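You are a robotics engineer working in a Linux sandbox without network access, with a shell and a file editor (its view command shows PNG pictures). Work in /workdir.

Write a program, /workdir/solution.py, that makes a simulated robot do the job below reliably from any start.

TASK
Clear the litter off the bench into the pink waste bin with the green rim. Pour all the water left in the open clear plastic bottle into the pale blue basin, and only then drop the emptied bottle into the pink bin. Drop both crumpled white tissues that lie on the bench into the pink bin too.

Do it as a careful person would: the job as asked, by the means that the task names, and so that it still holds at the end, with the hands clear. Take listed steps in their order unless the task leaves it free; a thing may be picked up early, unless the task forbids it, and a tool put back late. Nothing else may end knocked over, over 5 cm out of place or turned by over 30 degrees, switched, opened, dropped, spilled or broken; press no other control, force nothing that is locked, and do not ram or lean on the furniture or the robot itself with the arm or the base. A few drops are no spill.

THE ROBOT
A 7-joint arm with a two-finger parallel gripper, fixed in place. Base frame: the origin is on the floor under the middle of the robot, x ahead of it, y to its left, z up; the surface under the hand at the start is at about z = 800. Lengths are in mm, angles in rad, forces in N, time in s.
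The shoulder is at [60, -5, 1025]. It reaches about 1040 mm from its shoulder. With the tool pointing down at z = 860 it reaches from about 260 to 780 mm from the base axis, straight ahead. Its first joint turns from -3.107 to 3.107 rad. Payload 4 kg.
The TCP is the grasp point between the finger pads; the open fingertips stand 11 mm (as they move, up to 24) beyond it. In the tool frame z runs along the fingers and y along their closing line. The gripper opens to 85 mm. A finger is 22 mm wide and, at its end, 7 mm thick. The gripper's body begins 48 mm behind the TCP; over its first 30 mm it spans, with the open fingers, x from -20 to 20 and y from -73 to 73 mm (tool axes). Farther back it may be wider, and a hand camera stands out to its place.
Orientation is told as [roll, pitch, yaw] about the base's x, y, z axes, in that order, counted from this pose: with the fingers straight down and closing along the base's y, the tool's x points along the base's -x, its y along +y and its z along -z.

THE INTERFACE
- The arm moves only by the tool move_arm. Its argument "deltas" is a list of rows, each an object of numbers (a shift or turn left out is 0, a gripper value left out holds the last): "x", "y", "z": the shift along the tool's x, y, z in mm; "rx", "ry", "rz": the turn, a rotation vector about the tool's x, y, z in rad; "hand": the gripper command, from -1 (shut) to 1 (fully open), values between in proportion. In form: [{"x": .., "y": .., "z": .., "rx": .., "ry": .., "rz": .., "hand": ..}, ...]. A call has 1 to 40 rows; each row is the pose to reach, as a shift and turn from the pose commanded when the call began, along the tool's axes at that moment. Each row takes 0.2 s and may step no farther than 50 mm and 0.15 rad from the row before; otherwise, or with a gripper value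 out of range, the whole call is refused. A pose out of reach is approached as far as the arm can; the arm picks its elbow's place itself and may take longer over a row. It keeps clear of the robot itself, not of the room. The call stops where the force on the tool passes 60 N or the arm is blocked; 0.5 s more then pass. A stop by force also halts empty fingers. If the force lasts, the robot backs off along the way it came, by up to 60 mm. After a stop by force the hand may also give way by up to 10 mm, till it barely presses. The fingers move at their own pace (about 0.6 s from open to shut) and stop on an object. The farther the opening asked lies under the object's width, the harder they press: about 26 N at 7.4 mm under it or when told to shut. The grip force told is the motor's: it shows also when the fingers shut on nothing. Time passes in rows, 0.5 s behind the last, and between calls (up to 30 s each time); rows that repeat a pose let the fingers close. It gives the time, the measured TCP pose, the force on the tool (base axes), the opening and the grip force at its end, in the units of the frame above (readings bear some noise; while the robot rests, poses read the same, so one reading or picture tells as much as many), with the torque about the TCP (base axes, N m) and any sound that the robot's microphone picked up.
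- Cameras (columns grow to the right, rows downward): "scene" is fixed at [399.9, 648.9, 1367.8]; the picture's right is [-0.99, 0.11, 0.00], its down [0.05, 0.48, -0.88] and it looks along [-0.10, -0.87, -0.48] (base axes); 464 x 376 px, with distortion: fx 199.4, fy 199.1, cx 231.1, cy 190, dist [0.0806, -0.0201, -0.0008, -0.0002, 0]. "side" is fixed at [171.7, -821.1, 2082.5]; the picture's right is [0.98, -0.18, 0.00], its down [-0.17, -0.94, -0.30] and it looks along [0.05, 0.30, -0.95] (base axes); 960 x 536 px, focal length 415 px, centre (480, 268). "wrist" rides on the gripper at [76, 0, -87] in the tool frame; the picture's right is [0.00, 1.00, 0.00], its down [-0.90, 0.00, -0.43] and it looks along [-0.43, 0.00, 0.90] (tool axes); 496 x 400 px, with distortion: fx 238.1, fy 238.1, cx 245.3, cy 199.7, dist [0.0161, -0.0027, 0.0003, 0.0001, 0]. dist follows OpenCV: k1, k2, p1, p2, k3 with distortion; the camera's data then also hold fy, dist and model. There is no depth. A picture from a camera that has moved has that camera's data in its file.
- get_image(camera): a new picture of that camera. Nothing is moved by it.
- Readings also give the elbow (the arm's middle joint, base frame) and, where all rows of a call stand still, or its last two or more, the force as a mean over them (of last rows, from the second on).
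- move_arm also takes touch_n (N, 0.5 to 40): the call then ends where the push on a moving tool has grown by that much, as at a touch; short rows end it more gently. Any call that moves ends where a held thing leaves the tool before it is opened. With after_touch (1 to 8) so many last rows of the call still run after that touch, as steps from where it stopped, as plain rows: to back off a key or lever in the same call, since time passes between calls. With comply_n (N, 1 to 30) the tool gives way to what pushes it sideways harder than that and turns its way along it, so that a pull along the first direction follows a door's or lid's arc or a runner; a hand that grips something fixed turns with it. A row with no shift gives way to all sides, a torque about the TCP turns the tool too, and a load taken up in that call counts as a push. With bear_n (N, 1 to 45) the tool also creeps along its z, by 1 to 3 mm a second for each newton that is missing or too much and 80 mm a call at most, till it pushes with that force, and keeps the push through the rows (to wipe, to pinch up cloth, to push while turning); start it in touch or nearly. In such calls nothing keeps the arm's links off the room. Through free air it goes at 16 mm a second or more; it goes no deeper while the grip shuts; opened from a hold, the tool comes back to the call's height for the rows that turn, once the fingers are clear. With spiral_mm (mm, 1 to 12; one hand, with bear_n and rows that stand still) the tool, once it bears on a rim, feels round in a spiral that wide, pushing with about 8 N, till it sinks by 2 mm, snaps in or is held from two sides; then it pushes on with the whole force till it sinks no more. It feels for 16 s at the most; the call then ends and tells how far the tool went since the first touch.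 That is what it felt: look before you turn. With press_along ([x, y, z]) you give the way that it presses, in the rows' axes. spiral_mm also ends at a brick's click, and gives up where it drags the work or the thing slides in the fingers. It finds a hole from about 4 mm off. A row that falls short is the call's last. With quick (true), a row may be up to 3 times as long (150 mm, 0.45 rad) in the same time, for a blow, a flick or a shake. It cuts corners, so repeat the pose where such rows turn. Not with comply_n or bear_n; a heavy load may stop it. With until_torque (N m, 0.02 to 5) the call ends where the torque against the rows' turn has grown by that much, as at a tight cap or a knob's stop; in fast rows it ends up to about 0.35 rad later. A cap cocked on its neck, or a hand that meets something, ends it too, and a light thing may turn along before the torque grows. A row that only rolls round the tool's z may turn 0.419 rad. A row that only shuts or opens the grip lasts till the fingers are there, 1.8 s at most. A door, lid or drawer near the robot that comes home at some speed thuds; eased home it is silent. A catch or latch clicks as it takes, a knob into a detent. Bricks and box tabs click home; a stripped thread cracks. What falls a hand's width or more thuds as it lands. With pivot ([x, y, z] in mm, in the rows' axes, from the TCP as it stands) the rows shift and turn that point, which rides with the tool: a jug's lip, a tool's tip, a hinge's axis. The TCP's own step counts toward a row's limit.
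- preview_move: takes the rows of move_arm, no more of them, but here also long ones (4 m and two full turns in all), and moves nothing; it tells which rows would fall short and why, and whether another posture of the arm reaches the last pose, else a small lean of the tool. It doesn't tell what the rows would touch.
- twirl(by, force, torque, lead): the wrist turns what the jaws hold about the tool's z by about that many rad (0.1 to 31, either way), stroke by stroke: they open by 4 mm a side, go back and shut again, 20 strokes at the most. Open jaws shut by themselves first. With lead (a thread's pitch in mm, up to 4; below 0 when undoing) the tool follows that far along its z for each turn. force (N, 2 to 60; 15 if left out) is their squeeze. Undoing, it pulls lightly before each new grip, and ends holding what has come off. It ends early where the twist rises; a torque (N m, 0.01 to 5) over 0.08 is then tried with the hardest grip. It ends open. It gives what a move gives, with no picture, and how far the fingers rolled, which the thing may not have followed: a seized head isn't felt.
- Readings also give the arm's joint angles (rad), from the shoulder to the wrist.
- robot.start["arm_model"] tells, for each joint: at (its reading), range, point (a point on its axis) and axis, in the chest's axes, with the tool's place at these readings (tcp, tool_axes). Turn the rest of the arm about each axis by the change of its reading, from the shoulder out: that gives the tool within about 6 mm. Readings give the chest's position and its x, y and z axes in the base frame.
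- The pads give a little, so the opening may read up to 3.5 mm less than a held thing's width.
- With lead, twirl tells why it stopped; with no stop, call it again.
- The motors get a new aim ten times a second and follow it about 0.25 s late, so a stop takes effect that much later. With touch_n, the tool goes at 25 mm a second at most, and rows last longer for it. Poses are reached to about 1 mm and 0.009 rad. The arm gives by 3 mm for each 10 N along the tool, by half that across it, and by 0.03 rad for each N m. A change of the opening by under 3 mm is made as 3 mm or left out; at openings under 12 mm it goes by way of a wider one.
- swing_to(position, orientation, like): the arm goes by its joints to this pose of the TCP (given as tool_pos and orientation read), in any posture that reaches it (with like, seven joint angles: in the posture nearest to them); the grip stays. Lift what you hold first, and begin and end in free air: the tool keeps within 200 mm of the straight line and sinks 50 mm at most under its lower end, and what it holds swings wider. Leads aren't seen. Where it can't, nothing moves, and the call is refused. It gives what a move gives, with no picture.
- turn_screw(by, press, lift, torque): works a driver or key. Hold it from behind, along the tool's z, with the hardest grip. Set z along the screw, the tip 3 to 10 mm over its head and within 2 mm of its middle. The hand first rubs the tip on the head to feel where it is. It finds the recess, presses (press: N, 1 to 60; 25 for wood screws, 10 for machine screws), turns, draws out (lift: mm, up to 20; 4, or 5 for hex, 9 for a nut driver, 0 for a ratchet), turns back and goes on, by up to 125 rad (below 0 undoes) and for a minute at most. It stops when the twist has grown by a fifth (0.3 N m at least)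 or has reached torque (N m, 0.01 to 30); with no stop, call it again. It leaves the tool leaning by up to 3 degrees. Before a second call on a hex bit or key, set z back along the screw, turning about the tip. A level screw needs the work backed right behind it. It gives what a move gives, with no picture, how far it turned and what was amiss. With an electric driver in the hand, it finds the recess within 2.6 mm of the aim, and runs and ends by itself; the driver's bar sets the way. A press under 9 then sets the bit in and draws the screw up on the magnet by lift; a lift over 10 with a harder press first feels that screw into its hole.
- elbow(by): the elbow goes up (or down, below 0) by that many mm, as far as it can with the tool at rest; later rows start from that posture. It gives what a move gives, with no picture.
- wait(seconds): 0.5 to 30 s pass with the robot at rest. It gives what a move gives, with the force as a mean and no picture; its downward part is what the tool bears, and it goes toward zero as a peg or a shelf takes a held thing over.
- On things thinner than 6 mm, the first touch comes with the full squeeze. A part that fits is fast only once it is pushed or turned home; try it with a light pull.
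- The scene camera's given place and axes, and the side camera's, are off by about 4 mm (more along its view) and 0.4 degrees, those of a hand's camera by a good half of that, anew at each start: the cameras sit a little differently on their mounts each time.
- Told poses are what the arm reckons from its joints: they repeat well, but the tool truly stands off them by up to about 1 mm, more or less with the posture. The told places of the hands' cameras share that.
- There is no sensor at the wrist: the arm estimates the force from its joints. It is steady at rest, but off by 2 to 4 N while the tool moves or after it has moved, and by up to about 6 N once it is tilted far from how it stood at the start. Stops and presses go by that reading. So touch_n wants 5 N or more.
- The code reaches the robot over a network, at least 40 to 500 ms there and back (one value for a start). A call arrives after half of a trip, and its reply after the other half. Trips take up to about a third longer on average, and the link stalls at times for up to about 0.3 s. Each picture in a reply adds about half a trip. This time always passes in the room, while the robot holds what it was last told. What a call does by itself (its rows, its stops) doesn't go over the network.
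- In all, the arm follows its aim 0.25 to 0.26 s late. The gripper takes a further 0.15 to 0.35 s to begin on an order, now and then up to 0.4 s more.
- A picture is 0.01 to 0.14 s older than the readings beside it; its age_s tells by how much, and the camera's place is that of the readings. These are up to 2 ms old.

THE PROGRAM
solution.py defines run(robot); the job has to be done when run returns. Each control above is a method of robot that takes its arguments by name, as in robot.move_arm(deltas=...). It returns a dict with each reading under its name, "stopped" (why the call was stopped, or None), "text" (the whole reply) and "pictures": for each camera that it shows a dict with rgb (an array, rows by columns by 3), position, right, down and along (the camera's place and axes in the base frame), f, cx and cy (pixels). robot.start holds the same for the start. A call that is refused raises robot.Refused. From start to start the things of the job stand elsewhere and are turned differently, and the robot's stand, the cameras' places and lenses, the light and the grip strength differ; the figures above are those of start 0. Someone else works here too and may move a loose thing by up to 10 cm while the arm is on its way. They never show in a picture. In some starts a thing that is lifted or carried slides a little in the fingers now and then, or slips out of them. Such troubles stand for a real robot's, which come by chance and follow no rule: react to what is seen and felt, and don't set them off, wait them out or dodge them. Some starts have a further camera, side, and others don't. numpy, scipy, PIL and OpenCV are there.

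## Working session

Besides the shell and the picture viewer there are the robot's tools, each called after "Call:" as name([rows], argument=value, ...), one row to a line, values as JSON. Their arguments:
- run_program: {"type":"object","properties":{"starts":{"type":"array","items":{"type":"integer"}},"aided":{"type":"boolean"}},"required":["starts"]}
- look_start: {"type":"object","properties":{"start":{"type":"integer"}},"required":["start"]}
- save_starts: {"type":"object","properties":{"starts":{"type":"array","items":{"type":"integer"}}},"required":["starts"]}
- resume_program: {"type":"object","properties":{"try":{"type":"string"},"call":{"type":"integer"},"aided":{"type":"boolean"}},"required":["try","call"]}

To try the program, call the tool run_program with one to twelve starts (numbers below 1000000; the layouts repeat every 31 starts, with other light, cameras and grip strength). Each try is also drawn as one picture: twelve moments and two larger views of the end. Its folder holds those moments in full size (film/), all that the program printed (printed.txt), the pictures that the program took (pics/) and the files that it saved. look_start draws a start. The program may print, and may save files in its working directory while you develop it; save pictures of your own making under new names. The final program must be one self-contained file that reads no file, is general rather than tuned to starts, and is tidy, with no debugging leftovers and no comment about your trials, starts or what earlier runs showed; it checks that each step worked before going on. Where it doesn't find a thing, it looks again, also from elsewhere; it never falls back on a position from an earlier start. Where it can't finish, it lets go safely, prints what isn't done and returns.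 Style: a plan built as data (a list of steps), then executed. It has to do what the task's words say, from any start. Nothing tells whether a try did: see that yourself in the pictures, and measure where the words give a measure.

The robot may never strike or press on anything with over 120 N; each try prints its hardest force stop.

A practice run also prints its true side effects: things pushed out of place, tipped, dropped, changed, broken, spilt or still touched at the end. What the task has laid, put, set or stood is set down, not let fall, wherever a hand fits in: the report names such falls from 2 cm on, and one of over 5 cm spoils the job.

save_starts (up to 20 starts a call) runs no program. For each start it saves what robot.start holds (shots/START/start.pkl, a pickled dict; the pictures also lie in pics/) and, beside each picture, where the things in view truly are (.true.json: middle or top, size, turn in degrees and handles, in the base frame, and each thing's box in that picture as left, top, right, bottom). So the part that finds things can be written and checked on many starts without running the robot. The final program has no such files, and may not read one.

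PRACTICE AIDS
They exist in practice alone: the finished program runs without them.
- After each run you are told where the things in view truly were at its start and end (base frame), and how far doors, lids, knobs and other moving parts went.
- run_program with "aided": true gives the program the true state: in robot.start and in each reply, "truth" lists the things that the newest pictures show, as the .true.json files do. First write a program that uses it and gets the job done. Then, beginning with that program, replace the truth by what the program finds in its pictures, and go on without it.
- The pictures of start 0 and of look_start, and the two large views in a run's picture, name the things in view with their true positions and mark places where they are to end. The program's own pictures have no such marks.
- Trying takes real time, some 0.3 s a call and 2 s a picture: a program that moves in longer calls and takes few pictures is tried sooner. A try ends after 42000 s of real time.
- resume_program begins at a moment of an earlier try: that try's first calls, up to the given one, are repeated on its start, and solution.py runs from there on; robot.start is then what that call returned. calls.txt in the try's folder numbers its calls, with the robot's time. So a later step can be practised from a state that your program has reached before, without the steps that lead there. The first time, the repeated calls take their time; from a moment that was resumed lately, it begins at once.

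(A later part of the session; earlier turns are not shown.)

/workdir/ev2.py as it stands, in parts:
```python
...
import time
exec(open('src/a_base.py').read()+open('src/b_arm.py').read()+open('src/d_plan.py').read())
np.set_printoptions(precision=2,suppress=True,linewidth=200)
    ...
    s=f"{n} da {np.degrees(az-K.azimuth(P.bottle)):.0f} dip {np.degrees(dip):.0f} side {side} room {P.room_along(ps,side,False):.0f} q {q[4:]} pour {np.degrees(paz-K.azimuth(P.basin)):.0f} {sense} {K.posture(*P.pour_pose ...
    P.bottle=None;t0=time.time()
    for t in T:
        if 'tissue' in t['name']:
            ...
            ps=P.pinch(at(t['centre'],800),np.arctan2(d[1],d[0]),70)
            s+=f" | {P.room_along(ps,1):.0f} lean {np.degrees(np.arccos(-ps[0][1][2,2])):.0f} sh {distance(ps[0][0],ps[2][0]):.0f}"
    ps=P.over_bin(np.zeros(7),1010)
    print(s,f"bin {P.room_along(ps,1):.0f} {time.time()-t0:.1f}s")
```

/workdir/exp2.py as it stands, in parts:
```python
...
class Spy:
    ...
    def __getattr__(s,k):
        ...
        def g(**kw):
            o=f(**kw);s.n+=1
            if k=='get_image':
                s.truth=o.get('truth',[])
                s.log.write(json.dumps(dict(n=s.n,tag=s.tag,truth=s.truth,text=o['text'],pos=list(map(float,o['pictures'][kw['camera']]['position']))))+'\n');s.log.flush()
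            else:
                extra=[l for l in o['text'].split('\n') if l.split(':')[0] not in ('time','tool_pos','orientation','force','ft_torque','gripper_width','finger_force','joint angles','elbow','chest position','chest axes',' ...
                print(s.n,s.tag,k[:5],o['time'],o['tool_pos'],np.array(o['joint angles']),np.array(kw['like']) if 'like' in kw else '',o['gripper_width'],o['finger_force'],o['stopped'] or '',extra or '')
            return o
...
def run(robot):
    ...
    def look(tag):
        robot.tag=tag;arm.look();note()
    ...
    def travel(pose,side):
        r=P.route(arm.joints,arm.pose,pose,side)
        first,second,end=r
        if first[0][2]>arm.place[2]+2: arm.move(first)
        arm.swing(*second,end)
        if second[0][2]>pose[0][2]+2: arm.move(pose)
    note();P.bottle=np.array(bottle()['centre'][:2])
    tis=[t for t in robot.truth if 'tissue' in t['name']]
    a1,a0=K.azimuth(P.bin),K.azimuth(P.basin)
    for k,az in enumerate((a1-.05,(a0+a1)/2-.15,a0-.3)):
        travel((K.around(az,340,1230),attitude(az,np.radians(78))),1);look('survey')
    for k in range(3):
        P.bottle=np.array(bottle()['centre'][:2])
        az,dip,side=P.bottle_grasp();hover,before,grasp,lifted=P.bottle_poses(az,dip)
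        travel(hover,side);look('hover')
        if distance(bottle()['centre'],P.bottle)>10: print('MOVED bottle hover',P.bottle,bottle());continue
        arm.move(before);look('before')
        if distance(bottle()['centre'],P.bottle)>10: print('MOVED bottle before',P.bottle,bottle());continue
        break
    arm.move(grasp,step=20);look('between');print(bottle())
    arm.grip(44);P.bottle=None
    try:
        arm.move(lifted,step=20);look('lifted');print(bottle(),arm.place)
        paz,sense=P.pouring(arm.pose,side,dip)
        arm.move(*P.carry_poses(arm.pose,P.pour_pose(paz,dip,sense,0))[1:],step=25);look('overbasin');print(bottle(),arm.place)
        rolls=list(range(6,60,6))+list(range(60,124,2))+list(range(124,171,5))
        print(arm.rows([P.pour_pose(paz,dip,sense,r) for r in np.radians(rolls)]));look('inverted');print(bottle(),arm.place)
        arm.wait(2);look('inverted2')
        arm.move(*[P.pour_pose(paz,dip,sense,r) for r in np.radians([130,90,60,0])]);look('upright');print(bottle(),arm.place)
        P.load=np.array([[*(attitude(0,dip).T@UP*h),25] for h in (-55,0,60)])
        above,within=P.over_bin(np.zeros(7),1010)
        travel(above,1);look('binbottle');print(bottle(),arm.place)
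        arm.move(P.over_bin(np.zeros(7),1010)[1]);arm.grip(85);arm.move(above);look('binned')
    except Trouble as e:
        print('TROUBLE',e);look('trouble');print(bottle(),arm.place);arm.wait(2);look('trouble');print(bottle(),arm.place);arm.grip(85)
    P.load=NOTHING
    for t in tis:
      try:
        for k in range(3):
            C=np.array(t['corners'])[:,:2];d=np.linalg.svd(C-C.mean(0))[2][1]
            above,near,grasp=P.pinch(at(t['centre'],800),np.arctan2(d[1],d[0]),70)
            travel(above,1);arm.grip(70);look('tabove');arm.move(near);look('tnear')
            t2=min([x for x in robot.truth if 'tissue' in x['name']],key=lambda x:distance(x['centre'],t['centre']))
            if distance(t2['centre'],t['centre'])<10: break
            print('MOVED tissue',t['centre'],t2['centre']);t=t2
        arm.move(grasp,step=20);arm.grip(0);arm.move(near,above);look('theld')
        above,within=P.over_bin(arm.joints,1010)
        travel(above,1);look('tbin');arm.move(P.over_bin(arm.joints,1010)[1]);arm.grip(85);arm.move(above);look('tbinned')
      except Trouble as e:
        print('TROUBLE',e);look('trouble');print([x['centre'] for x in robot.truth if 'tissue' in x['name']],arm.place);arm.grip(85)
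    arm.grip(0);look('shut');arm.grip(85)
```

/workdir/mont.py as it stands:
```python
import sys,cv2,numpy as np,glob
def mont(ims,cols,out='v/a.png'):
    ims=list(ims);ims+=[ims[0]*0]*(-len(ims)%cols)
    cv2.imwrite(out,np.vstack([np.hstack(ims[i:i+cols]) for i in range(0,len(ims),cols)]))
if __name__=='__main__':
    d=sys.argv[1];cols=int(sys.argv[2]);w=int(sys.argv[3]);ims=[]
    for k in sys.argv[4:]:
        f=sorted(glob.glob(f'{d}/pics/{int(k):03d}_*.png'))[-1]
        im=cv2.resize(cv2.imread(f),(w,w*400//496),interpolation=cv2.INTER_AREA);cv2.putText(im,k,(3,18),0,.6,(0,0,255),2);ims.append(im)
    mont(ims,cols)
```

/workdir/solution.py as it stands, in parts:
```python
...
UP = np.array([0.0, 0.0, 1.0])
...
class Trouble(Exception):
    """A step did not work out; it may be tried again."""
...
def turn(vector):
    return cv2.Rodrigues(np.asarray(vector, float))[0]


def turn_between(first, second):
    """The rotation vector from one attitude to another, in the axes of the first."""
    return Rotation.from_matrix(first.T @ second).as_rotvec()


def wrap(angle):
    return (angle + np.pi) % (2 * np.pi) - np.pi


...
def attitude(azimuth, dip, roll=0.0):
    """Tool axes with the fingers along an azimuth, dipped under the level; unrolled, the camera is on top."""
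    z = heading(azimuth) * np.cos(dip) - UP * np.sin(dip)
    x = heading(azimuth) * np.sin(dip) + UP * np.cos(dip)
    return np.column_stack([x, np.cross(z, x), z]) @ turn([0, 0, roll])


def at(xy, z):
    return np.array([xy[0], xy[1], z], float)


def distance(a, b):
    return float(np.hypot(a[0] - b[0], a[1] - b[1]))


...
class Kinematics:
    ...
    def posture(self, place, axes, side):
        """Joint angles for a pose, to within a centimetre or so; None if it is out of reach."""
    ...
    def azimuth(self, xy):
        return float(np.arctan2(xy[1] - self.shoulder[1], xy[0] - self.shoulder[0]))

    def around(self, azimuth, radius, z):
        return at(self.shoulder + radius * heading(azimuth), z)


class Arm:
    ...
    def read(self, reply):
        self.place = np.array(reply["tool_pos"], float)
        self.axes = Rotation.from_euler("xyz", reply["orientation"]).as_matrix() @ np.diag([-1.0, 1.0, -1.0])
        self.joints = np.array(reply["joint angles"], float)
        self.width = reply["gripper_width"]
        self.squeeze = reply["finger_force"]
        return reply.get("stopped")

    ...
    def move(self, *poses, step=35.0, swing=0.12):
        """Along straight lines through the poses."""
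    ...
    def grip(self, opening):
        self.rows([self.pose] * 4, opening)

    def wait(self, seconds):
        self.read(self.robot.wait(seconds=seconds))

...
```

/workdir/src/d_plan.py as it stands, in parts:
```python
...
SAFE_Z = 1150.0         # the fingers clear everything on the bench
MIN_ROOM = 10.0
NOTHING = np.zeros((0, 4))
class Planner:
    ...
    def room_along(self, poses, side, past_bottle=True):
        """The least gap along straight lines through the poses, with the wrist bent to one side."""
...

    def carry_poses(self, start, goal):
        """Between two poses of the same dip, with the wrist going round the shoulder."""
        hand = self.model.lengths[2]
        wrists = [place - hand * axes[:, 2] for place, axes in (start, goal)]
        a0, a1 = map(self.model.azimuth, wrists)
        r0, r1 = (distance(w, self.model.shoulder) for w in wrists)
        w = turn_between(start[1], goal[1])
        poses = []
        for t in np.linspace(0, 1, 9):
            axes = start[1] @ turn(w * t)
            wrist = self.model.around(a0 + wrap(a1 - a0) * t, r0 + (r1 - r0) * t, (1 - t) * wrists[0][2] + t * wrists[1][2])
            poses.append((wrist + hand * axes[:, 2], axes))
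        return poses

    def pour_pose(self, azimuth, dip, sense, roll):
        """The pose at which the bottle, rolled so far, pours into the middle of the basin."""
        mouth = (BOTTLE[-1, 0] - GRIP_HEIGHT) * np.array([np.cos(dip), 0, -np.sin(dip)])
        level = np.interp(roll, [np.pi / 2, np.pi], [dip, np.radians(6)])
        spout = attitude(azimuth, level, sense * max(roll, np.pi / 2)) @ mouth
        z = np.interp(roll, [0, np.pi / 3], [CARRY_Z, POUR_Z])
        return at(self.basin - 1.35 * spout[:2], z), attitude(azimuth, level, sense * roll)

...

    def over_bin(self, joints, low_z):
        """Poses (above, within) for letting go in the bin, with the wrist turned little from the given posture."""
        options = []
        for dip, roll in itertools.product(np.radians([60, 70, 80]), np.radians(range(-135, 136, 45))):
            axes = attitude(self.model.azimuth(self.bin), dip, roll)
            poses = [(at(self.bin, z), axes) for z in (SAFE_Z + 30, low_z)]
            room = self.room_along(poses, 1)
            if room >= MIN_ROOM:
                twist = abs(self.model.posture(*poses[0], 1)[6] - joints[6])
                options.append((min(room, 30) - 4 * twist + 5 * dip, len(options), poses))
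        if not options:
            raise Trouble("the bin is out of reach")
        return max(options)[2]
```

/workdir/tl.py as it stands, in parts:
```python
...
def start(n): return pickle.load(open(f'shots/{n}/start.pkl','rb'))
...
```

Call:
run_program(starts=[10,13,28,5], aided=true)

```text
start 10: the program crashed; ended at 66 s after 28 calls; force stops 0; side effects: empty bottle is still touched; picture: runs/004_start10/film.png
truly, at the start (base frame, mm): empty water bottle middle [179.0, -391.0, 879.0], turned -175.0 degrees; pale blue basin middle [151.0, -764.0, 866.0], turned -57.0 degrees; pink waste bin middle [515.0, -342.0, 929.0], turned -65.0 degrees; crumpled tissue middle [260.0, -249.0, 812.0], its own corners [[253.0, -272.0, 805.0], [201.0, -281.0, 823.0], [299.0, -202.0, 819.0], [307.0, -211.0, 800.0]], 26% lying open; crumpled tissue middle [-51.0, -552.0, 812.0], its own corners [[2.0, -536.0, 808.0], [-23.0, -512.0, 816.0], [-107.0, -553.0, 816.0], [-71.0, -608.0, 800.0]], 35% lying open
truly, at the end (base frame, mm): empty water bottle middle [69.0, -836.0, 1072.0], turned 140.0 degrees; pale blue basin middle [151.0, -764.0, 866.0], turned -57.0 degrees; pink waste bin middle [515.0, -342.0, 929.0], turned -65.0 degrees; crumpled tissue middle [260.0, -249.0, 812.0], its own corners [[253.0, -272.0, 805.0], [201.0, -281.0, 823.0], [299.0, -202.0, 819.0], [307.0, -211.0, 800.0]], 26% lying open; crumpled tissue middle [-51.0, -552.0, 812.0], its own corners [[2.0, -536.0, 808.0], [-23.0, -512.0, 816.0], [-107.0, -553.0, 816.0], [-71.0, -608.0, 800.0]], 35% lying open; sponge middle [-78.0, -926.0, 816.0]; spray bottle trigger middle [150.0, -1133.0, 1025.0], turned to -0.0 degrees (shut 0.0, open 20.0); green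 spout cap middle [-56.0, -1188.0, 1031.0], turned -145.0 degrees; spray bottle middle [135.0, -1167.0, 935.0], turned -115.0 degrees; washing-up liquid middle [-56.0, -1188.0, 912.0], turned -145.0 degrees; scrubbing brush middle [-203.0, -1065.0, 842.0], turned -120.0 degrees; green bench drawer middle [-33.0, -674.0, 669.0], slid to 0.0 (shut 0.0, open 330.0)
truly, parts that move: blue bench drawer slides from 0 (shut) to 330 (open) mm: 0 at the start, 0 to 0 on the way, 0 at the end; green bench drawer slides from 0 (shut) to 330 (open) mm: 0 at the start, 0 to 0 on the way, 0 at the end; spray bottle trigger turns from 0 (shut) to 20 (open) degrees: -0 at the start, -0 to -0 on the way, -0 at the end
8.0], 'yaw': -175.0, 'tilt': 0, 'foot_top_z': [994.0, 1152.0]} [ 179.  -391.3 1069.9]
19 lifted move_ 43.5 [69.3, -837.0, 1067.9] [-1.73  0.79  0.04  1.27  1.42 -0.55 -1.22]  47.2 10.0  ["joints allow a turn about the tool's z of: [1.745, -4.363]"]
{'name': 'empty water bottle', 'centre': [71.0, -837.0, 1070.0], 'size': [50.0, 50.0, 158.0], 'yaw': 140.0, 'tilt': 1, 'foot_top_z': [990.0, 1149.0]} [  69.3 -837.  1067.9]
21 overbasin move_ 52.6 [85.9, -843.7, 1025.0] [-1.54  0.88  0.34  1.36  0.97 -0.76  1.15]  47.5 9.7  ["joints allow a turn about the tool's z of: [6.283, -3.665]"]
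22 overbasin move_ 55.7 [151.0, -818.1, 1023.8] [-1.28  0.93  0.59  1.54  0.59 -0.99  2.15]  47.5 9.4  ["joints allow a turn about the tool's z of: [6.283, -2.967]"]
None
{'name': 'empty water bottle', 'centre': [152.0, -817.0, 1021.0], 'size': [50.0, 50.0, 158.0], 'yaw': 84.0, 'tilt': 150, 'foot_top_z': [939.0, 1103.0]} [ 151.  -818.1 1023.8]
24 inverted wait 58.8 [151.0, -818.3, 1024.0] [-1.28  0.93  0.59  1.54  0.59 -0.99  2.14]  47.5 10.0  
26 inverted2 move_ 65.1 [68.1, -835.8, 1070.4] [-1.76  0.78 -0.02  1.27  1.44 -0.52 -1.19]  47.5 9.9  ["joints allow a turn about the tool's z of: [1.745, -4.363]"]
{'name': 'empty water bottle', 'centre': [69.0, -836.0, 1073.0], 'size': [50.0, 50.0, 158.0], 'yaw': 140.0, 'tilt': 0, 'foot_top_z': [994.0, 1152.0]} [  68.1 -835.8 1070.4]
Traceback (most recent call last):
  File "solution.py", line 421, in run
    travel(above,1);look('binbottle');print(bottle(),arm.place)
    ~~~~~~^^^^^^^^^
  File "solution.py", line 394, in travel
    arm.swing(*second,end)
    ~~~~~~~~~^^^^^^^^^^^^^
  File "solution.py", line 188, in swing
    stopped = self.read(self.robot.swing_to(position=p.tolist(), orientation=angles.tolist(),
                        ~~~~~~~~~~~~~~~~~~~^^^^^^^^^^^^^^^^^^^^^^^^^^^^^^^^^^^^^^^^^^^^^^^^^^
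  File "solution.py", line 368, in g
    o=f(**kw);s.n+=1
Refused: it found no way there; nothing moved

start 13: the program crashed; ended at 55 s after 27 calls; force stops 0; side effects: empty bottle is still touched; picture: runs/004_start13/film.png
truly, at the start (base frame, mm): empty water bottle middle [316.0, -511.0, 879.0], turned 13.0 degrees; pale blue basin middle [165.0, -770.0, 866.0], turned 49.0 degrees; pink waste bin middle [484.0, -376.0, 929.0], turned 51.0 degrees; crumpled tissue middle [260.0, -249.0, 812.0], its own corners [[253.0, -272.0, 805.0], [201.0, -281.0, 823.0], [299.0, -202.0, 819.0], [307.0, -211.0, 800.0]], 26% lying open; crumpled tissue middle [-51.0, -552.0, 812.0], its own corners [[2.0, -536.0, 808.0], [-23.0, -512.0, 816.0], [-107.0, -553.0, 816.0], [-71.0, -608.0, 800.0]], 35% lying open
truly, at the end (base frame, mm): empty water bottle middle [276.0, -762.0, 1153.0], turned -41.0 degrees; pale blue basin middle [165.0, -770.0, 866.0], turned 49.0 degrees; pink waste bin middle [484.0, -376.0, 929.0], turned 51.0 degrees; crumpled tissue middle [260.0, -249.0, 812.0], its own corners [[253.0, -272.0, 805.0], [201.0, -281.0, 823.0], [299.0, -202.0, 819.0], [307.0, -211.0, 800.0]], 26% lying open; crumpled tissue middle [-51.0, -552.0, 812.0], its own corners [[2.0, -536.0, 808.0], [-23.0, -512.0, 816.0], [-107.0, -553.0, 816.0], [-71.0, -608.0, 800.0]], 35% lying open; toilet roll middle [362.0, -893.0, 1509.0], turned -147.0 degrees; clear dosing cup middle [492.0, -901.0, 835.0], turned -135.0 degrees; spray bottle trigger middle [150.0, -1133.0, 1025.0], turned to -0.0 degrees (shut 0.0, open 20.0); toilet roll middle [268.0, -986.0, 1509.0], turned -135.0 degrees; conditioner bottle middle [437.0, -770.0,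 1557.0], turned -136.0 degrees
truly, parts that move: spray bottle trigger turns from 0 (shut) to 20 (open) degrees: -0 at the start, -0 to -0 on the way, -0 at the end
 2.44]  47.7 7.5  ["joints allow a turn about the tool's z of: [6.283, -2.618]"]
{'name': 'empty water bottle', 'centre': [275.0, -763.0, 1071.0], 'size': [50.0, 50.0, 158.0], 'yaw': -41.0, 'tilt': 0, 'foot_top_z': [992.0, 1150.0]} [ 274.3 -762.7 1068.6]
19 overbasin move_ 40.5 [266.8, -781.8, 1026.0] [-1.57  0.79 -0.29  1.58 -2.89  0.5   1.08]  47.7 7.0  ["joints allow a turn about the tool's z of: [4.363, -4.538]"]
20 overbasin move_ 43.4 [202.9, -810.7, 1024.3] [-1.93  1.01 -0.73  1.53 -2.8   0.56  0.55]  47.7 7.4  ["joints allow a turn about the tool's z of: [4.189, -4.887]"]
None
{'name': 'empty water bottle', 'centre': [203.0, -809.0, 1022.0], 'size': [50.0, 50.0, 158.0], 'yaw': -99.0, 'tilt': 150, 'foot_top_z': [936.0, 1108.0]} [ 202.9 -810.7 1024.3]
22 inverted wait 46.5 [203.2, -810.7, 1024.8] [-1.93  1.   -0.73  1.53 -2.8   0.56  0.55]  47.7 7.5  
24 inverted2 move_ 52.9 [275.8, -761.6, 1069.8] [-1.11  0.66  0.41  1.58 -2.34  0.47  2.24]  47.7 7.6  ["joints allow a turn about the tool's z of: [6.283, -2.618]"]
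{'name': 'empty water bottle', 'centre': [276.0, -762.0, 1072.0], 'size': [50.0, 50.0, 158.0], 'yaw': -41.0, 'tilt': 0, 'foot_top_z': [993.0, 1151.0]} [ 275.8 -761.6 1069.8]
26 upright move_ 54.7 [274.5, -762.0, 1150.3] [-1.29  0.54  0.13  1.46 -1.9   0.24  1.92]  47.7 7.8  ["joints allow a turn about the tool's z of: [6.283, -1.396]"]
Traceback (most recent call last):
  File "solution.py", line 421, in run
    travel(above,1);look('binbottle');print(bottle(),arm.place)
    ~~~~~~^^^^^^^^^
  File "solution.py", line 394, in travel
    arm.swing(*second,end)
    ~~~~~~~~~^^^^^^^^^^^^^
  File "solution.py", line 188, in swing
    stopped = self.read(self.robot.swing_to(position=p.tolist(), orientation=angles.tolist(),
                        ~~~~~~~~~~~~~~~~~~~^^^^^^^^^^^^^^^^^^^^^^^^^^^^^^^^^^^^^^^^^^^^^^^^^^
  File "solution.py", line 368, in g
    o=f(**kw);s.n+=1
Refused: it found no way there; nothing moved

start 28: the program crashed; ended at 60 s after 28 calls; force stops 0; side effects: empty bottle is still touched; picture: runs/004_start28/film.png
truly, at the start (base frame, mm): empty water bottle middle [390.0, -66.0, 879.0], turned -100.0 degrees; pale blue basin middle [621.0, -365.0, 866.0], turned 108.0 degrees; pink waste bin middle [524.0, 197.0, 929.0], turned -1.0 degrees; crumpled tissue middle [310.0, 58.0, 812.0], its own corners [[321.0, 37.0, 805.0], [290.0, -6.0, 823.0], [305.0, 119.0, 819.0], [316.0, 118.0, 800.0]], 26% lying open; crumpled tissue middle [305.0, -376.0, 812.0], its own corners [[330.0, -328.0, 808.0], [296.0, -328.0, 816.0], [265.0, -417.0, 816.0], [329.0, -430.0, 800.0]], 35% lying open
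truly, at the end (base frame, mm): empty water bottle middle [624.0, -475.0, 1084.0], turned -168.0 degrees; pale blue basin middle [621.0, -365.0, 866.0], turned 108.0 degrees; pink waste bin middle [524.0, 197.0, 929.0], turned -1.0 degrees; crumpled tissue middle [310.0, 58.0, 812.0], its own corners [[321.0, 37.0, 805.0], [290.0, -6.0, 823.0], [305.0, 119.0, 819.0], [316.0, 118.0, 800.0]], 26% lying open; crumpled tissue middle [305.0, -376.0, 812.0], its own corners [[330.0, -328.0, 808.0], [296.0, -328.0, 816.0], [265.0, -417.0, 816.0], [329.0, -430.0, 800.0]], 35% lying open; spray bottle trigger middle [857.0, -646.0, 1025.0], turned to -0.0 degrees (shut 0.0, open 20.0); sponge middle [550.0, -660.0, 816.0]; spray bottle middle [870.0, -680.0, 935.0], turned -70.0 degrees; green spout cap middle [750.0, -830.0, 1031.0], turned -100.0 degrees; washing-up liquid middle [750.0, -830.0, 912.0], turned -100.0 degrees; scrubbing brush middle [559.0, -847.0, 842.0], turned -75.0 degrees
truly, parts that move: spray bottle trigger turns from 0 (shut) to 20 (open) degrees: -0 at the start, -0 to -0 on the way, -0 at the end
 46.8 13.5  ["joints allow a turn about the tool's z of: [6.283, -4.189]"]
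{'name': 'empty water bottle', 'centre': [623.0, -475.0, 1073.0], 'size': [50.0, 50.0, 158.0], 'yaw': -167.0, 'tilt': 0, 'foot_top_z': [994.0, 1152.0]} [ 621.8 -475.2 1069.5]
20 overbasin move_ 47.2 [641.3, -465.3, 1026.0] [-0.63  0.72  0.41  1.74  0.87 -0.94  1.35]  47.2 12.5  ["joints allow a turn about the tool's z of: [6.283, -3.84]"]
21 overbasin move_ 50.0 [663.1, -400.5, 1024.9] [-0.37  0.8   0.62  1.91  0.57 -1.19  2.29]  47.2 12.7  ["joints allow a turn about the tool's z of: [6.283, -2.967]"]
None
{'name': 'empty water bottle', 'centre': [663.0, -399.0, 1022.0], 'size': [50.0, 50.0, 158.0], 'yaw': 132.0, 'tilt': 150, 'foot_top_z': [939.0, 1104.0]} [ 663.1 -400.5 1024.9]
23 inverted wait 52.7 [663.5, -400.2, 1025.1] [-0.37  0.8   0.62  1.91  0.57 -1.19  2.29]  47.2 12.4  
25 inverted2 move_ 58.6 [622.2, -474.6, 1070.4] [-0.97  0.59 -0.06  1.66  1.2  -0.59 -0.86]  47.2 12.5  ["joints allow a turn about the tool's z of: [6.283, -4.189]"]
{'name': 'empty water bottle', 'centre': [624.0, -475.0, 1074.0], 'size': [50.0, 50.0, 158.0], 'yaw': -168.0, 'tilt': 0, 'foot_top_z': [995.0, 1153.0]} [ 622.2 -474.6 1070.4]
27 upright move_ 59.6 [623.0, -475.0, 1080.4] [-0.97  0.58 -0.06  1.64  1.23 -0.58 -0.9 ]  47.2 12.7  ["joints allow a turn about the tool's z of: [6.283, -4.189]"]
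Traceback (most recent call last):
  File "solution.py", line 421, in run
    travel(above,1);look('binbottle');print(bottle(),arm.place)
    ~~~~~~^^^^^^^^^
  File "solution.py", line 394, in travel
    arm.swing(*second,end)
    ~~~~~~~~~^^^^^^^^^^^^^
  File "solution.py", line 188, in swing
    stopped = self.read(self.robot.swing_to(position=p.tolist(), orientation=angles.tolist(),
                        ~~~~~~~~~~~~~~~~~~~^^^^^^^^^^^^^^^^^^^^^^^^^^^^^^^^^^^^^^^^^^^^^^^^^^
  File "solution.py", line 368, in g
    o=f(**kw);s.n+=1
Refused: it found no way there; nothing moved

start 5: the program crashed; ended at 62 s after 29 calls; force stops 0; side effects: empty bottle is still touched; picture: runs/004_start5/film.png
truly, at the start (base frame, mm): empty water bottle middle [28.0, -423.0, 879.0], turned -153.0 degrees; pale blue basin middle [168.0, -744.0, 866.0], turned -52.0 degrees; pink waste bin middle [442.0, -415.0, 929.0], turned -44.0 degrees; crumpled tissue middle [260.0, -249.0, 812.0], its own corners [[253.0, -272.0, 805.0], [201.0, -281.0, 823.0], [299.0, -202.0, 819.0], [307.0, -211.0, 800.0]], 26% lying open; crumpled tissue middle [-51.0, -552.0, 812.0], its own corners [[2.0, -536.0, 808.0], [-23.0, -512.0, 816.0], [-107.0, -553.0, 816.0], [-71.0, -608.0, 800.0]], 35% lying open
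truly, at the end (base frame, mm): empty water bottle middle [86.0, -818.0, 1083.0], turned -176.0 degrees; pale blue basin middle [168.0, -744.0, 866.0], turned -52.0 degrees; pink waste bin middle [442.0, -415.0, 929.0], turned -44.0 degrees; crumpled tissue middle [260.0, -249.0, 812.0], its own corners [[253.0, -272.0, 805.0], [201.0, -281.0, 823.0], [299.0, -202.0, 819.0], [307.0, -211.0, 800.0]], 26% lying open; crumpled tissue middle [-51.0, -552.0, 812.0], its own corners [[2.0, -536.0, 808.0], [-23.0, -512.0, 816.0], [-107.0, -553.0, 816.0], [-71.0, -608.0, 800.0]], 35% lying open; spray bottle trigger middle [150.0, -1133.0, 1025.0], turned to -0.0 degrees (shut 0.0, open 20.0); sponge middle [-78.0, -926.0, 816.0]; green spout cap middle [-56.0, -1188.0, 1031.0], turned -145.0 degrees; spray bottle middle [135.0, -1167.0, 935.0], turned -115.0 degrees; washing-up liquid middle [-56.0, -1188.0, 912.0], turned -145.0 degrees; scrubbing brush middle [-203.0, -1065.0, 842.0], turned -120.0 degrees
truly, parts that move: green bench drawer slides from 0 (shut) to 330 (open) mm: 0 at the start, 0 to 0 on the way, 0 at the end; blue bench drawer slides from 0 (shut) to 330 (open) mm: 0 at the start, 0 to 0 on the way, 0 at the end; spray bottle trigger turns from 0 (shut) to 20 (open) degrees: -0 at the start, -0 to -0 on the way, -0 at the end
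-0.47 -1.11]  46.8 9.2  ["joints allow a turn about the tool's z of: [1.92, -4.363]"]
{'name': 'empty water bottle', 'centre': [85.0, -819.0, 1073.0], 'size': [50.0, 50.0, 158.0], 'yaw': -176.0, 'tilt': 0, 'foot_top_z': [994.0, 1153.0]} [  85.7 -818.7 1069.7]
21 overbasin move_ 48.4 [105.0, -825.9, 1025.4] [-1.57  0.84  0.24  1.42  0.96 -0.74  1.24]  46.8 8.0  ["joints allow a turn about the tool's z of: [6.283, -3.665]"]
22 overbasin move_ 51.3 [169.8, -798.8, 1025.4] [-1.3   0.88  0.5   1.61  0.6  -0.99  2.23]  46.8 8.3  ["joints allow a turn about the tool's z of: [6.283, -2.967]"]
None
{'name': 'empty water bottle', 'centre': [169.0, -799.0, 1025.0], 'size': [50.0, 50.0, 158.0], 'yaw': 40.0, 'tilt': 150, 'foot_top_z': [939.0, 1111.0]} [ 169.8 -798.8 1025.4]
24 inverted wait 54.4 [170.1, -798.8, 1025.6] [-1.3   0.88  0.5   1.61  0.6  -0.99  2.23]  46.8 8.4  
26 inverted2 move_ 60.8 [86.6, -817.3, 1070.3] [-1.84  0.76 -0.2   1.35  1.43 -0.43 -1.08]  46.8 7.8  ["joints allow a turn about the tool's z of: [1.92, -4.189]"]
{'name': 'empty water bottle', 'centre': [86.0, -818.0, 1073.0], 'size': [50.0, 50.0, 158.0], 'yaw': -176.0, 'tilt': 0, 'foot_top_z': [994.0, 1153.0]} [  86.6 -817.3 1070.3]
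28 upright move_ 62.1 [86.1, -817.1, 1079.7] [-1.84  0.74 -0.2   1.34  1.48 -0.44 -1.13]  46.8 8.3  ["joints allow a turn about the tool's z of: [1.92, -4.189]"]
Traceback (most recent call last):
  File "solution.py", line 421, in run
    travel(above,1);look('binbottle');print(bottle(),arm.place)
    ~~~~~~^^^^^^^^^
  File "solution.py", line 394, in travel
    arm.swing(*second,end)
    ~~~~~~~~~^^^^^^^^^^^^^
  File "solution.py", line 188, in swing
    stopped = self.read(self.robot.swing_to(position=p.tolist(), orientation=angles.tolist(),
                        ~~~~~~~~~~~~~~~~~~~^^^^^^^^^^^^^^^^^^^^^^^^^^^^^^^^^^^^^^^^^^^^^^^^^^
  File "solution.py", line 368, in g
    o=f(**kw);s.n+=1
Refused: it found no way there; nothing moved
```

```bash
cd /workdir; ls runs
```

```text
003_start0
004_start10
004_start13
004_start28
004_start5
```

```bash
cd /workdir; head -18 runs/004_start10/printed.txt | cut -c1-150; grep -h MOVED runs/004*/printed.txt | cut -c1-200; python3 - <<'E'
import json,glob
from mont import *
ims=[]
for d in sorted(glob.glob('runs/004*')):
    L=[json.loads(l) for l in open(d+'/log.jsonl')]
    F=sorted(glob.glob(d+'/pics/*_wrist.png'))[1:]
    print(d,len(L),len(F),[l['n'] for l in L][:5],F[:2])
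    for l,f in list(zip(L,F))[:5]:
        ims.append(cv2.resize(cv2.imread(f),(372,300),interpolation=cv2.INTER_AREA))
mont(ims,5)
E
```

```text
1  swing 7.8 [321.2, -217.5, 1230.5] [-0.62 -0.07  0.07  1.35  0.    1.65 -0.  ] [-0.69 -0.06  0.    1.35 -0.    1.65  0.  ] 85.3 0.1  
3 survey swing 10.5 [183.1, -316.5, 1230.0] [-1.04 -0.07  0.15  1.36  0.01  1.64 -0.  ] [-1.2  -0.06  0.    1.35 -0.    1.65 -0.  ] 85.3 0.0  
5 survey swing 13.2 [-1.4, -334.1, 1229.6] [-1.65 -0.07  0.1   1.35  0.01  1.65 -0.  ] [-1.75 -0.06  0.    1.35  0.    1.65 -0.  ] 85.3 0.0  
7 survey swing 18.0 [-233.2, -513.8, 1366.8] [-1.71 -0.02  0.22  1.52  0.69  0.52 -0.39] [-1.86 -0.02  0.06  1.51  0.68  0.52 -0.38] 85.3 0.0  
8 survey swing 22.2 [-91.0, -589.3, 1403.8] [-1.78  0.03  0.34  1.69  1.34 -0.61 -0.76] [-2.08  0.03  0.03  1.68  1.34 -0.6  -0.75] 85.3 0.0  
9 survey swing 26.4 [109.9, -361.7, 1230.4] [-2.2   0.08  0.1   1.84  2.01 -1.74 -1.13] [-2.29  0.08 -0.    1.84  2.01 -1.73 -1.13] 85.3 0.0  
10 survey move_ 28.2 [110.8, -361.3, 1069.4] [-2.24  0.33  0.07  2.15  2.02 -1.51 -0.61]  85.3 0.1  ["joints allow a turn about the tool's z of: [2.44
12 hover move_ 30.3 [109.5, -361.8, 903.2] [-2.25  0.79  0.06  2.26  1.91 -1.29 -0.08]  85.3 0.1  ["joints allow a turn about the tool's z of: [2.967,
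14 before move_ 32.4 [178.9, -391.2, 875.7] [-2.09  0.87 -0.04  2.29  1.66 -1.19  0.02]  85.3 0.1  ["joints allow a turn about the tool's z of: [2.967
{'name': 'empty water bottle', 'centre': [179.0, -391.0, 879.0], 'size': [50.0, 50.0, 158.0], 'yaw': -175.0, 'tilt': 0, 'foot_top_z': [800.0, 958.0]}
16 between move_ 35.0 [178.4, -391.3, 876.1] [-2.09  0.87 -0.04  2.29  1.66 -1.19  0.02]  47.2 9.8  ["joints allow a turn about the tool's z of: [2.96
17 between move_ 37.8 [179.0, -391.3, 1069.9] [-2.08  0.3  -0.02  2.19  1.86 -1.34 -0.67]  47.2 10.3  ["joints allow a turn about the tool's z of: [2.
{'name': 'empty water bottle', 'centre': [180.0, -392.0, 1073.0], 'size': [50.0, 50.0, 158.0], 'yaw': -175.0, 'tilt': 0, 'foot_top_z': [994.0, 1152.0]
19 lifted move_ 43.5 [69.3, -837.0, 1067.9] [-1.73  0.79  0.04  1.27  1.42 -0.55 -1.22]  47.2 10.0  ["joints allow a turn about the tool's z of: [1.74
{'name': 'empty water bottle', 'centre': [71.0, -837.0, 1070.0], 'size': [50.0, 50.0, 158.0], 'yaw': 140.0, 'tilt': 1, 'foot_top_z': [990.0, 1149.0]} 
21 overbasin move_ 52.6 [85.9, -843.7, 1025.0] [-1.54  0.88  0.34  1.36  0.97 -0.76  1.15]  47.5 9.7  ["joints allow a turn about the tool's z of: [6.
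22 overbasin move_ 55.7 [151.0, -818.1, 1023.8] [-1.28  0.93  0.59  1.54  0.59 -0.99  2.15]  47.5 9.4  ["joints allow a turn about the tool's z of: [6
None
runs/004_start10 11 11 [2, 4, 6, 11, 13] ['runs/004_start10/pics/003_wrist.png', 'runs/004_start10/pics/005_wrist.png']
runs/004_start13 11 11 [2, 4, 6, 9, 11] ['runs/004_start13/pics/002_wrist.png', 'runs/004_start13/pics/005_wrist.png']
runs/004_start28 11 11 [2, 4, 6, 10, 12] ['runs/004_start28/pics/003_wrist.png', 'runs/004_start28/pics/005_wrist.png']
runs/004_start5 11 11 [2, 4, 6, 11, 13] ['runs/004_start5/pics/003_wrist.png', 'runs/004_start5/pics/005_wrist.png']
```

View /workdir/v/a.png

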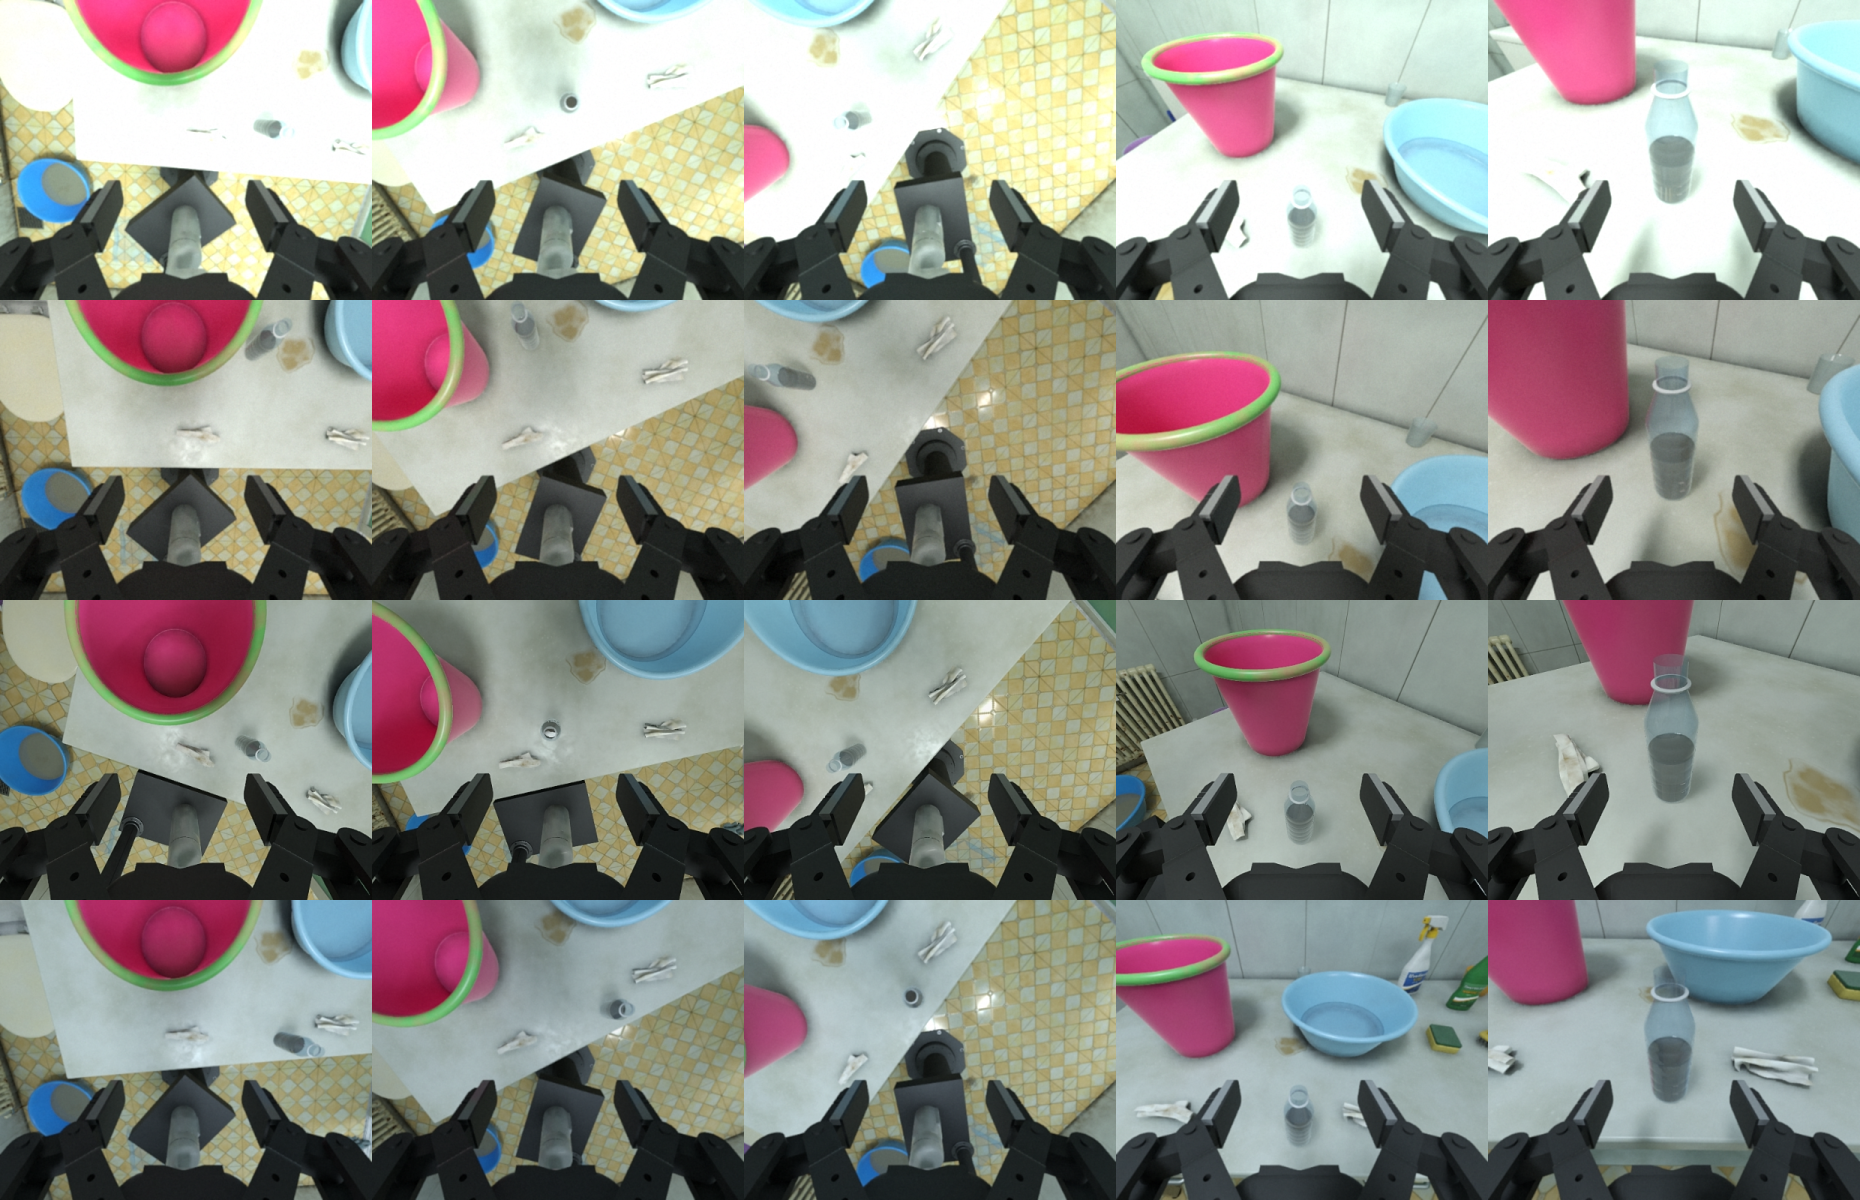

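```bash
cd /workdir; python3 - <<'E'
s=open('src/d_plan.py').read()
i=s.index("    def carry_poses");j=s.index("    def pour_pose")
s=s[:i]+'''    def carry_poses(self, start, goal, inward=0.0):
        """From one pose to another with the wrist going round the shoulder, bowed inward; any rise comes early."""
        hand = self.model.lengths[2]
        wrists = [place - hand * axes[:, 2] for place, axes in (start, goal)]
        a0, a1 = map(self.model.azimuth, wrists)
        r0, r1 = (distance(wrist, self.model.shoulder) for wrist in wrists)
        poses = []
        for t in np.linspace(0, 1, 9):
            axes = start[1] @ turn(t * turn_between(start[1], goal[1]))
            wrist = self.model.around(a0 + t * wrap(a1 - a0), r0 + t * (r1 - r0) - inward * np.sin(np.pi * t), 0)
            poses.append((at(wrist + hand * axes[:, 2], np.interp(t, [0, 0.375], [start[0][2], goal[0][2]])), axes))
        return poses

'''+s[j:]
i=s.index("    def over_bin")
s=s[:i]+'''    def to_bin(self, start, side):
        """The way from a pose to one over the bin from which the hand can go down into it."""
        options = []
        dips, offsets, rolls = np.radians([50, 65, 80]), np.radians(range(-90, 91, 30)), np.radians(range(-135, 136, 45))
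        for dip, offset, roll in itertools.product(dips, offsets, rolls):
            axes = attitude(self.model.azimuth(self.bin) + offset, dip, roll)
            twist = np.linalg.norm(turn_between(start[1], axes))
            options.append((twist - 1.5 * dip, len(options), axes))
        reach = distance(start[0], self.model.shoulder) + distance(self.bin, self.model.shoulder)
        inward = np.clip(reach / 2 - 430, 0, 0.25 * distance(start[0], self.bin))
        for least in (25.0, MIN_ROOM):
            for _, _, axes in sorted(options):
                above, within = (at(self.bin, OVER_BIN_Z), axes), (at(self.bin, DROP_Z), axes)
                if self.room_along([above, within], side) >= least:
                    for bow in (inward, 0.0):
                        way = self.carry_poses(start, above, bow)
                        if self.room_along(way, side) >= least:
                            return way
        raise Trouble("there is no way to the bin")
'''
s=s.replace("MIN_ROOM = 10.0","OVER_BIN_Z = 1175.0\nDROP_Z = 1010.0\nMIN_ROOM = 10.0")
open('src/d_plan.py','w').write(s)
s=open('ev2.py').read()
s=s.replace("    P.bottle=None;t0=time.time()\n","""    P.bottle=None;t0=time.time();P.load=np.array([[*(attitude(0,dip).T@UP*h),25] for h in (-55,0,60)])
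    w=P.to_bin(P.pour_pose(paz,dip,sense,0),side);s=f"{n} {side} bin {P.room_along(w,side):.0f} dip {np.degrees(np.arcsin(-w[-1][1][2,2])):.0f} {K.posture(*w[-1],side)}";P.load=NOTHING
""").replace("""            s+=f" | {P""","""            w=P.to_bin(ps[0],1);s+=f" | {P.room_along(w,1):.0f} {K.posture(*w[-1],1)[4:]}"
            0 and f" | {P""").replace("    ps=P.over_bin(np.zeros(7),1010)\n","").replace("bin {P.room_along(ps,1):.0f} {time","{time")
open('ev2.py','w').write(s)
s=open('exp2.py').read()
s=s.replace("""    for k,az in enumerate((a1-.05,(a0+a1)/2-.15,a0-.3)):
        travel((K.around(az,340,1230),attitude(az,np.radians(78))),1);look('survey')""","""    for k,az in enumerate((a1,(a0+a1)/2-.15,a0-.3)):
        travel((K.around(az,440,1220),attitude(az,np.radians(90),2.85)),1);look('survey')""")
s=s.replace("""        above,within=P.over_bin(np.zeros(7),1010)
        travel(above,1);look('binbottle');print(bottle(),arm.place)
        arm.move(P.over_bin(np.zeros(7),1010)[1]);arm.grip(85);arm.move(above);look('binned')""","""        w=P.to_bin(arm.pose,side);arm.move(*w[1:]);above=w[-1];look('binbottle');print(bottle(),arm.place)
        arm.move((at(P.bin,DROP_Z),above[1]));arm.grip(85);arm.move(above);look('binned')""")
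s=s.replace("""        above,within=P.over_bin(arm.joints,1010)
        travel(above,1);look('tbin');arm.move(P.over_bin(arm.joints,1010)[1]);arm.grip(85);arm.move(above);look('tbinned')""","""        w=P.to_bin(arm.pose,1);arm.move(*w[1:]);above=w[-1];look('tbin');arm.move((at(P.bin,DROP_Z),above[1]));arm.grip(85);arm.move(above);look('tbinned')""")
s=s.replace("import json\n","import json,builtins\nLOG=open('out.txt','w')\ndef print(*a):\n    builtins.print(*a,file=LOG,flush=True)\n    if a and a[0] and str(a[0]).startswith(('MOVED','TROUBLE')): builtins.print(*a)\n")
s=s.replace("'mean force')","'mean force',\"joints allow a turn about the tool's z of\")")
s=s.replace("look('inverted');print(bottle(),arm.place)\n        arm.wait(2);look('inverted2')","look('inverted');print(bottle(),arm.place)\n        arm.wait(2)")
s=s.replace("    P.load=NOTHING\n","    P.load=NOTHING\n    for k,az in enumerate((a1-.1,a0-.2)):\n        travel((K.around(az,440,1120),attitude(az,np.radians(90),2.85)),1);look('survey2')\n")
open('exp2.py','w').write(s)
E
python3 ev2.py | head -31 | cut -c1-150 | awk 'NR%3==2'; cat src/[a-d]_*.py exp2.py > solution.py
```

```text
1 -1 bin 38 dip 65 [-0.78  0.26  0.    1.23  2.86 -1.31 -2.44] | 54 [ 0.16  1.77 -1.89] | 54 [ 0.16  1.77 -1.89] 0.1s
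4 -1 bin 36 dip 65 [-0.77  0.44  0.    0.98  2.88 -1.38 -2.48] | 40 [-0.1   1.84  1.32] | 40 [-0.1   1.84  1.32] 0.1s
7 -1 bin 36 dip 65 [-0.98  0.44  0.    0.97  2.88 -1.38 -2.48] | 51 [ 0.    1.79 -1.57] | 45 [0.   1.79 1.57] 0.1s
10 -1 bin 37 dip 65 [-0.79  0.36  0.    1.09  2.87 -1.35 -2.46] | 59 [-0.1   1.74  1.34] | 32 [ 0.17  1.88 -1.86] 0.1s
13 1 bin 28 dip 65 [-0.95  0.51  0.    0.85 -0.42  1.63  1.21] | 61 [-0.1   1.74  1.34] | 61 [-0.1   1.74  1.34] 0.4s
16 -1 bin 36 dip 65 [-0.95  0.4   0.    1.03  2.87 -1.37 -2.47] | 60 [0.   1.74 1.57] | 60 [0.   1.74 1.57] 0.1s
19 -1 bin 36 dip 65 [-1.02  0.4   0.    1.03  2.87 -1.36 -2.47] | 60 [-0.    1.74  1.57] | 50 [ 0.    1.74 -1.57] 0.1s
22 -1 bin 36 dip 65 [-0.79  0.4   0.    1.03  2.87 -1.37 -2.47] | 49 [-0.1   1.8   1.33] | 49 [-0.1   1.8   1.33] 0.1s
25 -1 bin 36 dip 65 [-0.83  0.38  0.    1.06  2.87 -1.36 -2.47] | 54 [-0.1   1.77  1.33] | 54 [-0.1   1.77  1.33] 0.1s
28 -1 bin 39 dip 65 [ 0.24  0.2   0.    1.32  2.86 -1.29 -2.42] | 35 [-0.18  1.87 -2.3 ] | 75 [0.1  1.62 1.  ] 0.2s
```

```bash
cd /workdir; sed -i 's/for least in (25.0, MIN_ROOM):/for least in (42.0, 25.0, MIN_ROOM):/' src/d_plan.py; python3 ev2.py | head -31 | cut -c1-150 | awk 'NR%6==2'; cat src/[a-d]_*.py exp2.py > solution.py
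```

```text
1 -1 bin 38 dip 65 [-0.78  0.26  0.    1.23  2.86 -1.31 -2.44] | 54 [ 0.16  1.77 -1.89] | 54 [ 0.16  1.77 -1.89] 0.3s
7 -1 bin 36 dip 65 [-0.98  0.44  0.    0.97  2.88 -1.38 -2.48] | 51 [ 0.    1.79 -1.57] | 45 [0.   1.79 1.57] 0.2s
13 1 bin 28 dip 65 [-0.95  0.51  0.    0.85 -0.42  1.63  1.21] | 61 [-0.1   1.74  1.34] | 61 [-0.1   1.74  1.34] 0.5s
19 -1 bin 36 dip 65 [-1.02  0.4   0.    1.03  2.87 -1.36 -2.47] | 60 [-0.    1.74  1.57] | 50 [ 0.    1.74 -1.57] 0.2s
25 -1 bin 36 dip 65 [-0.83  0.38  0.    1.06  2.87 -1.36 -2.47] | 54 [-0.1   1.77  1.33] | 54 [-0.1   1.77  1.33] 0.2s
```

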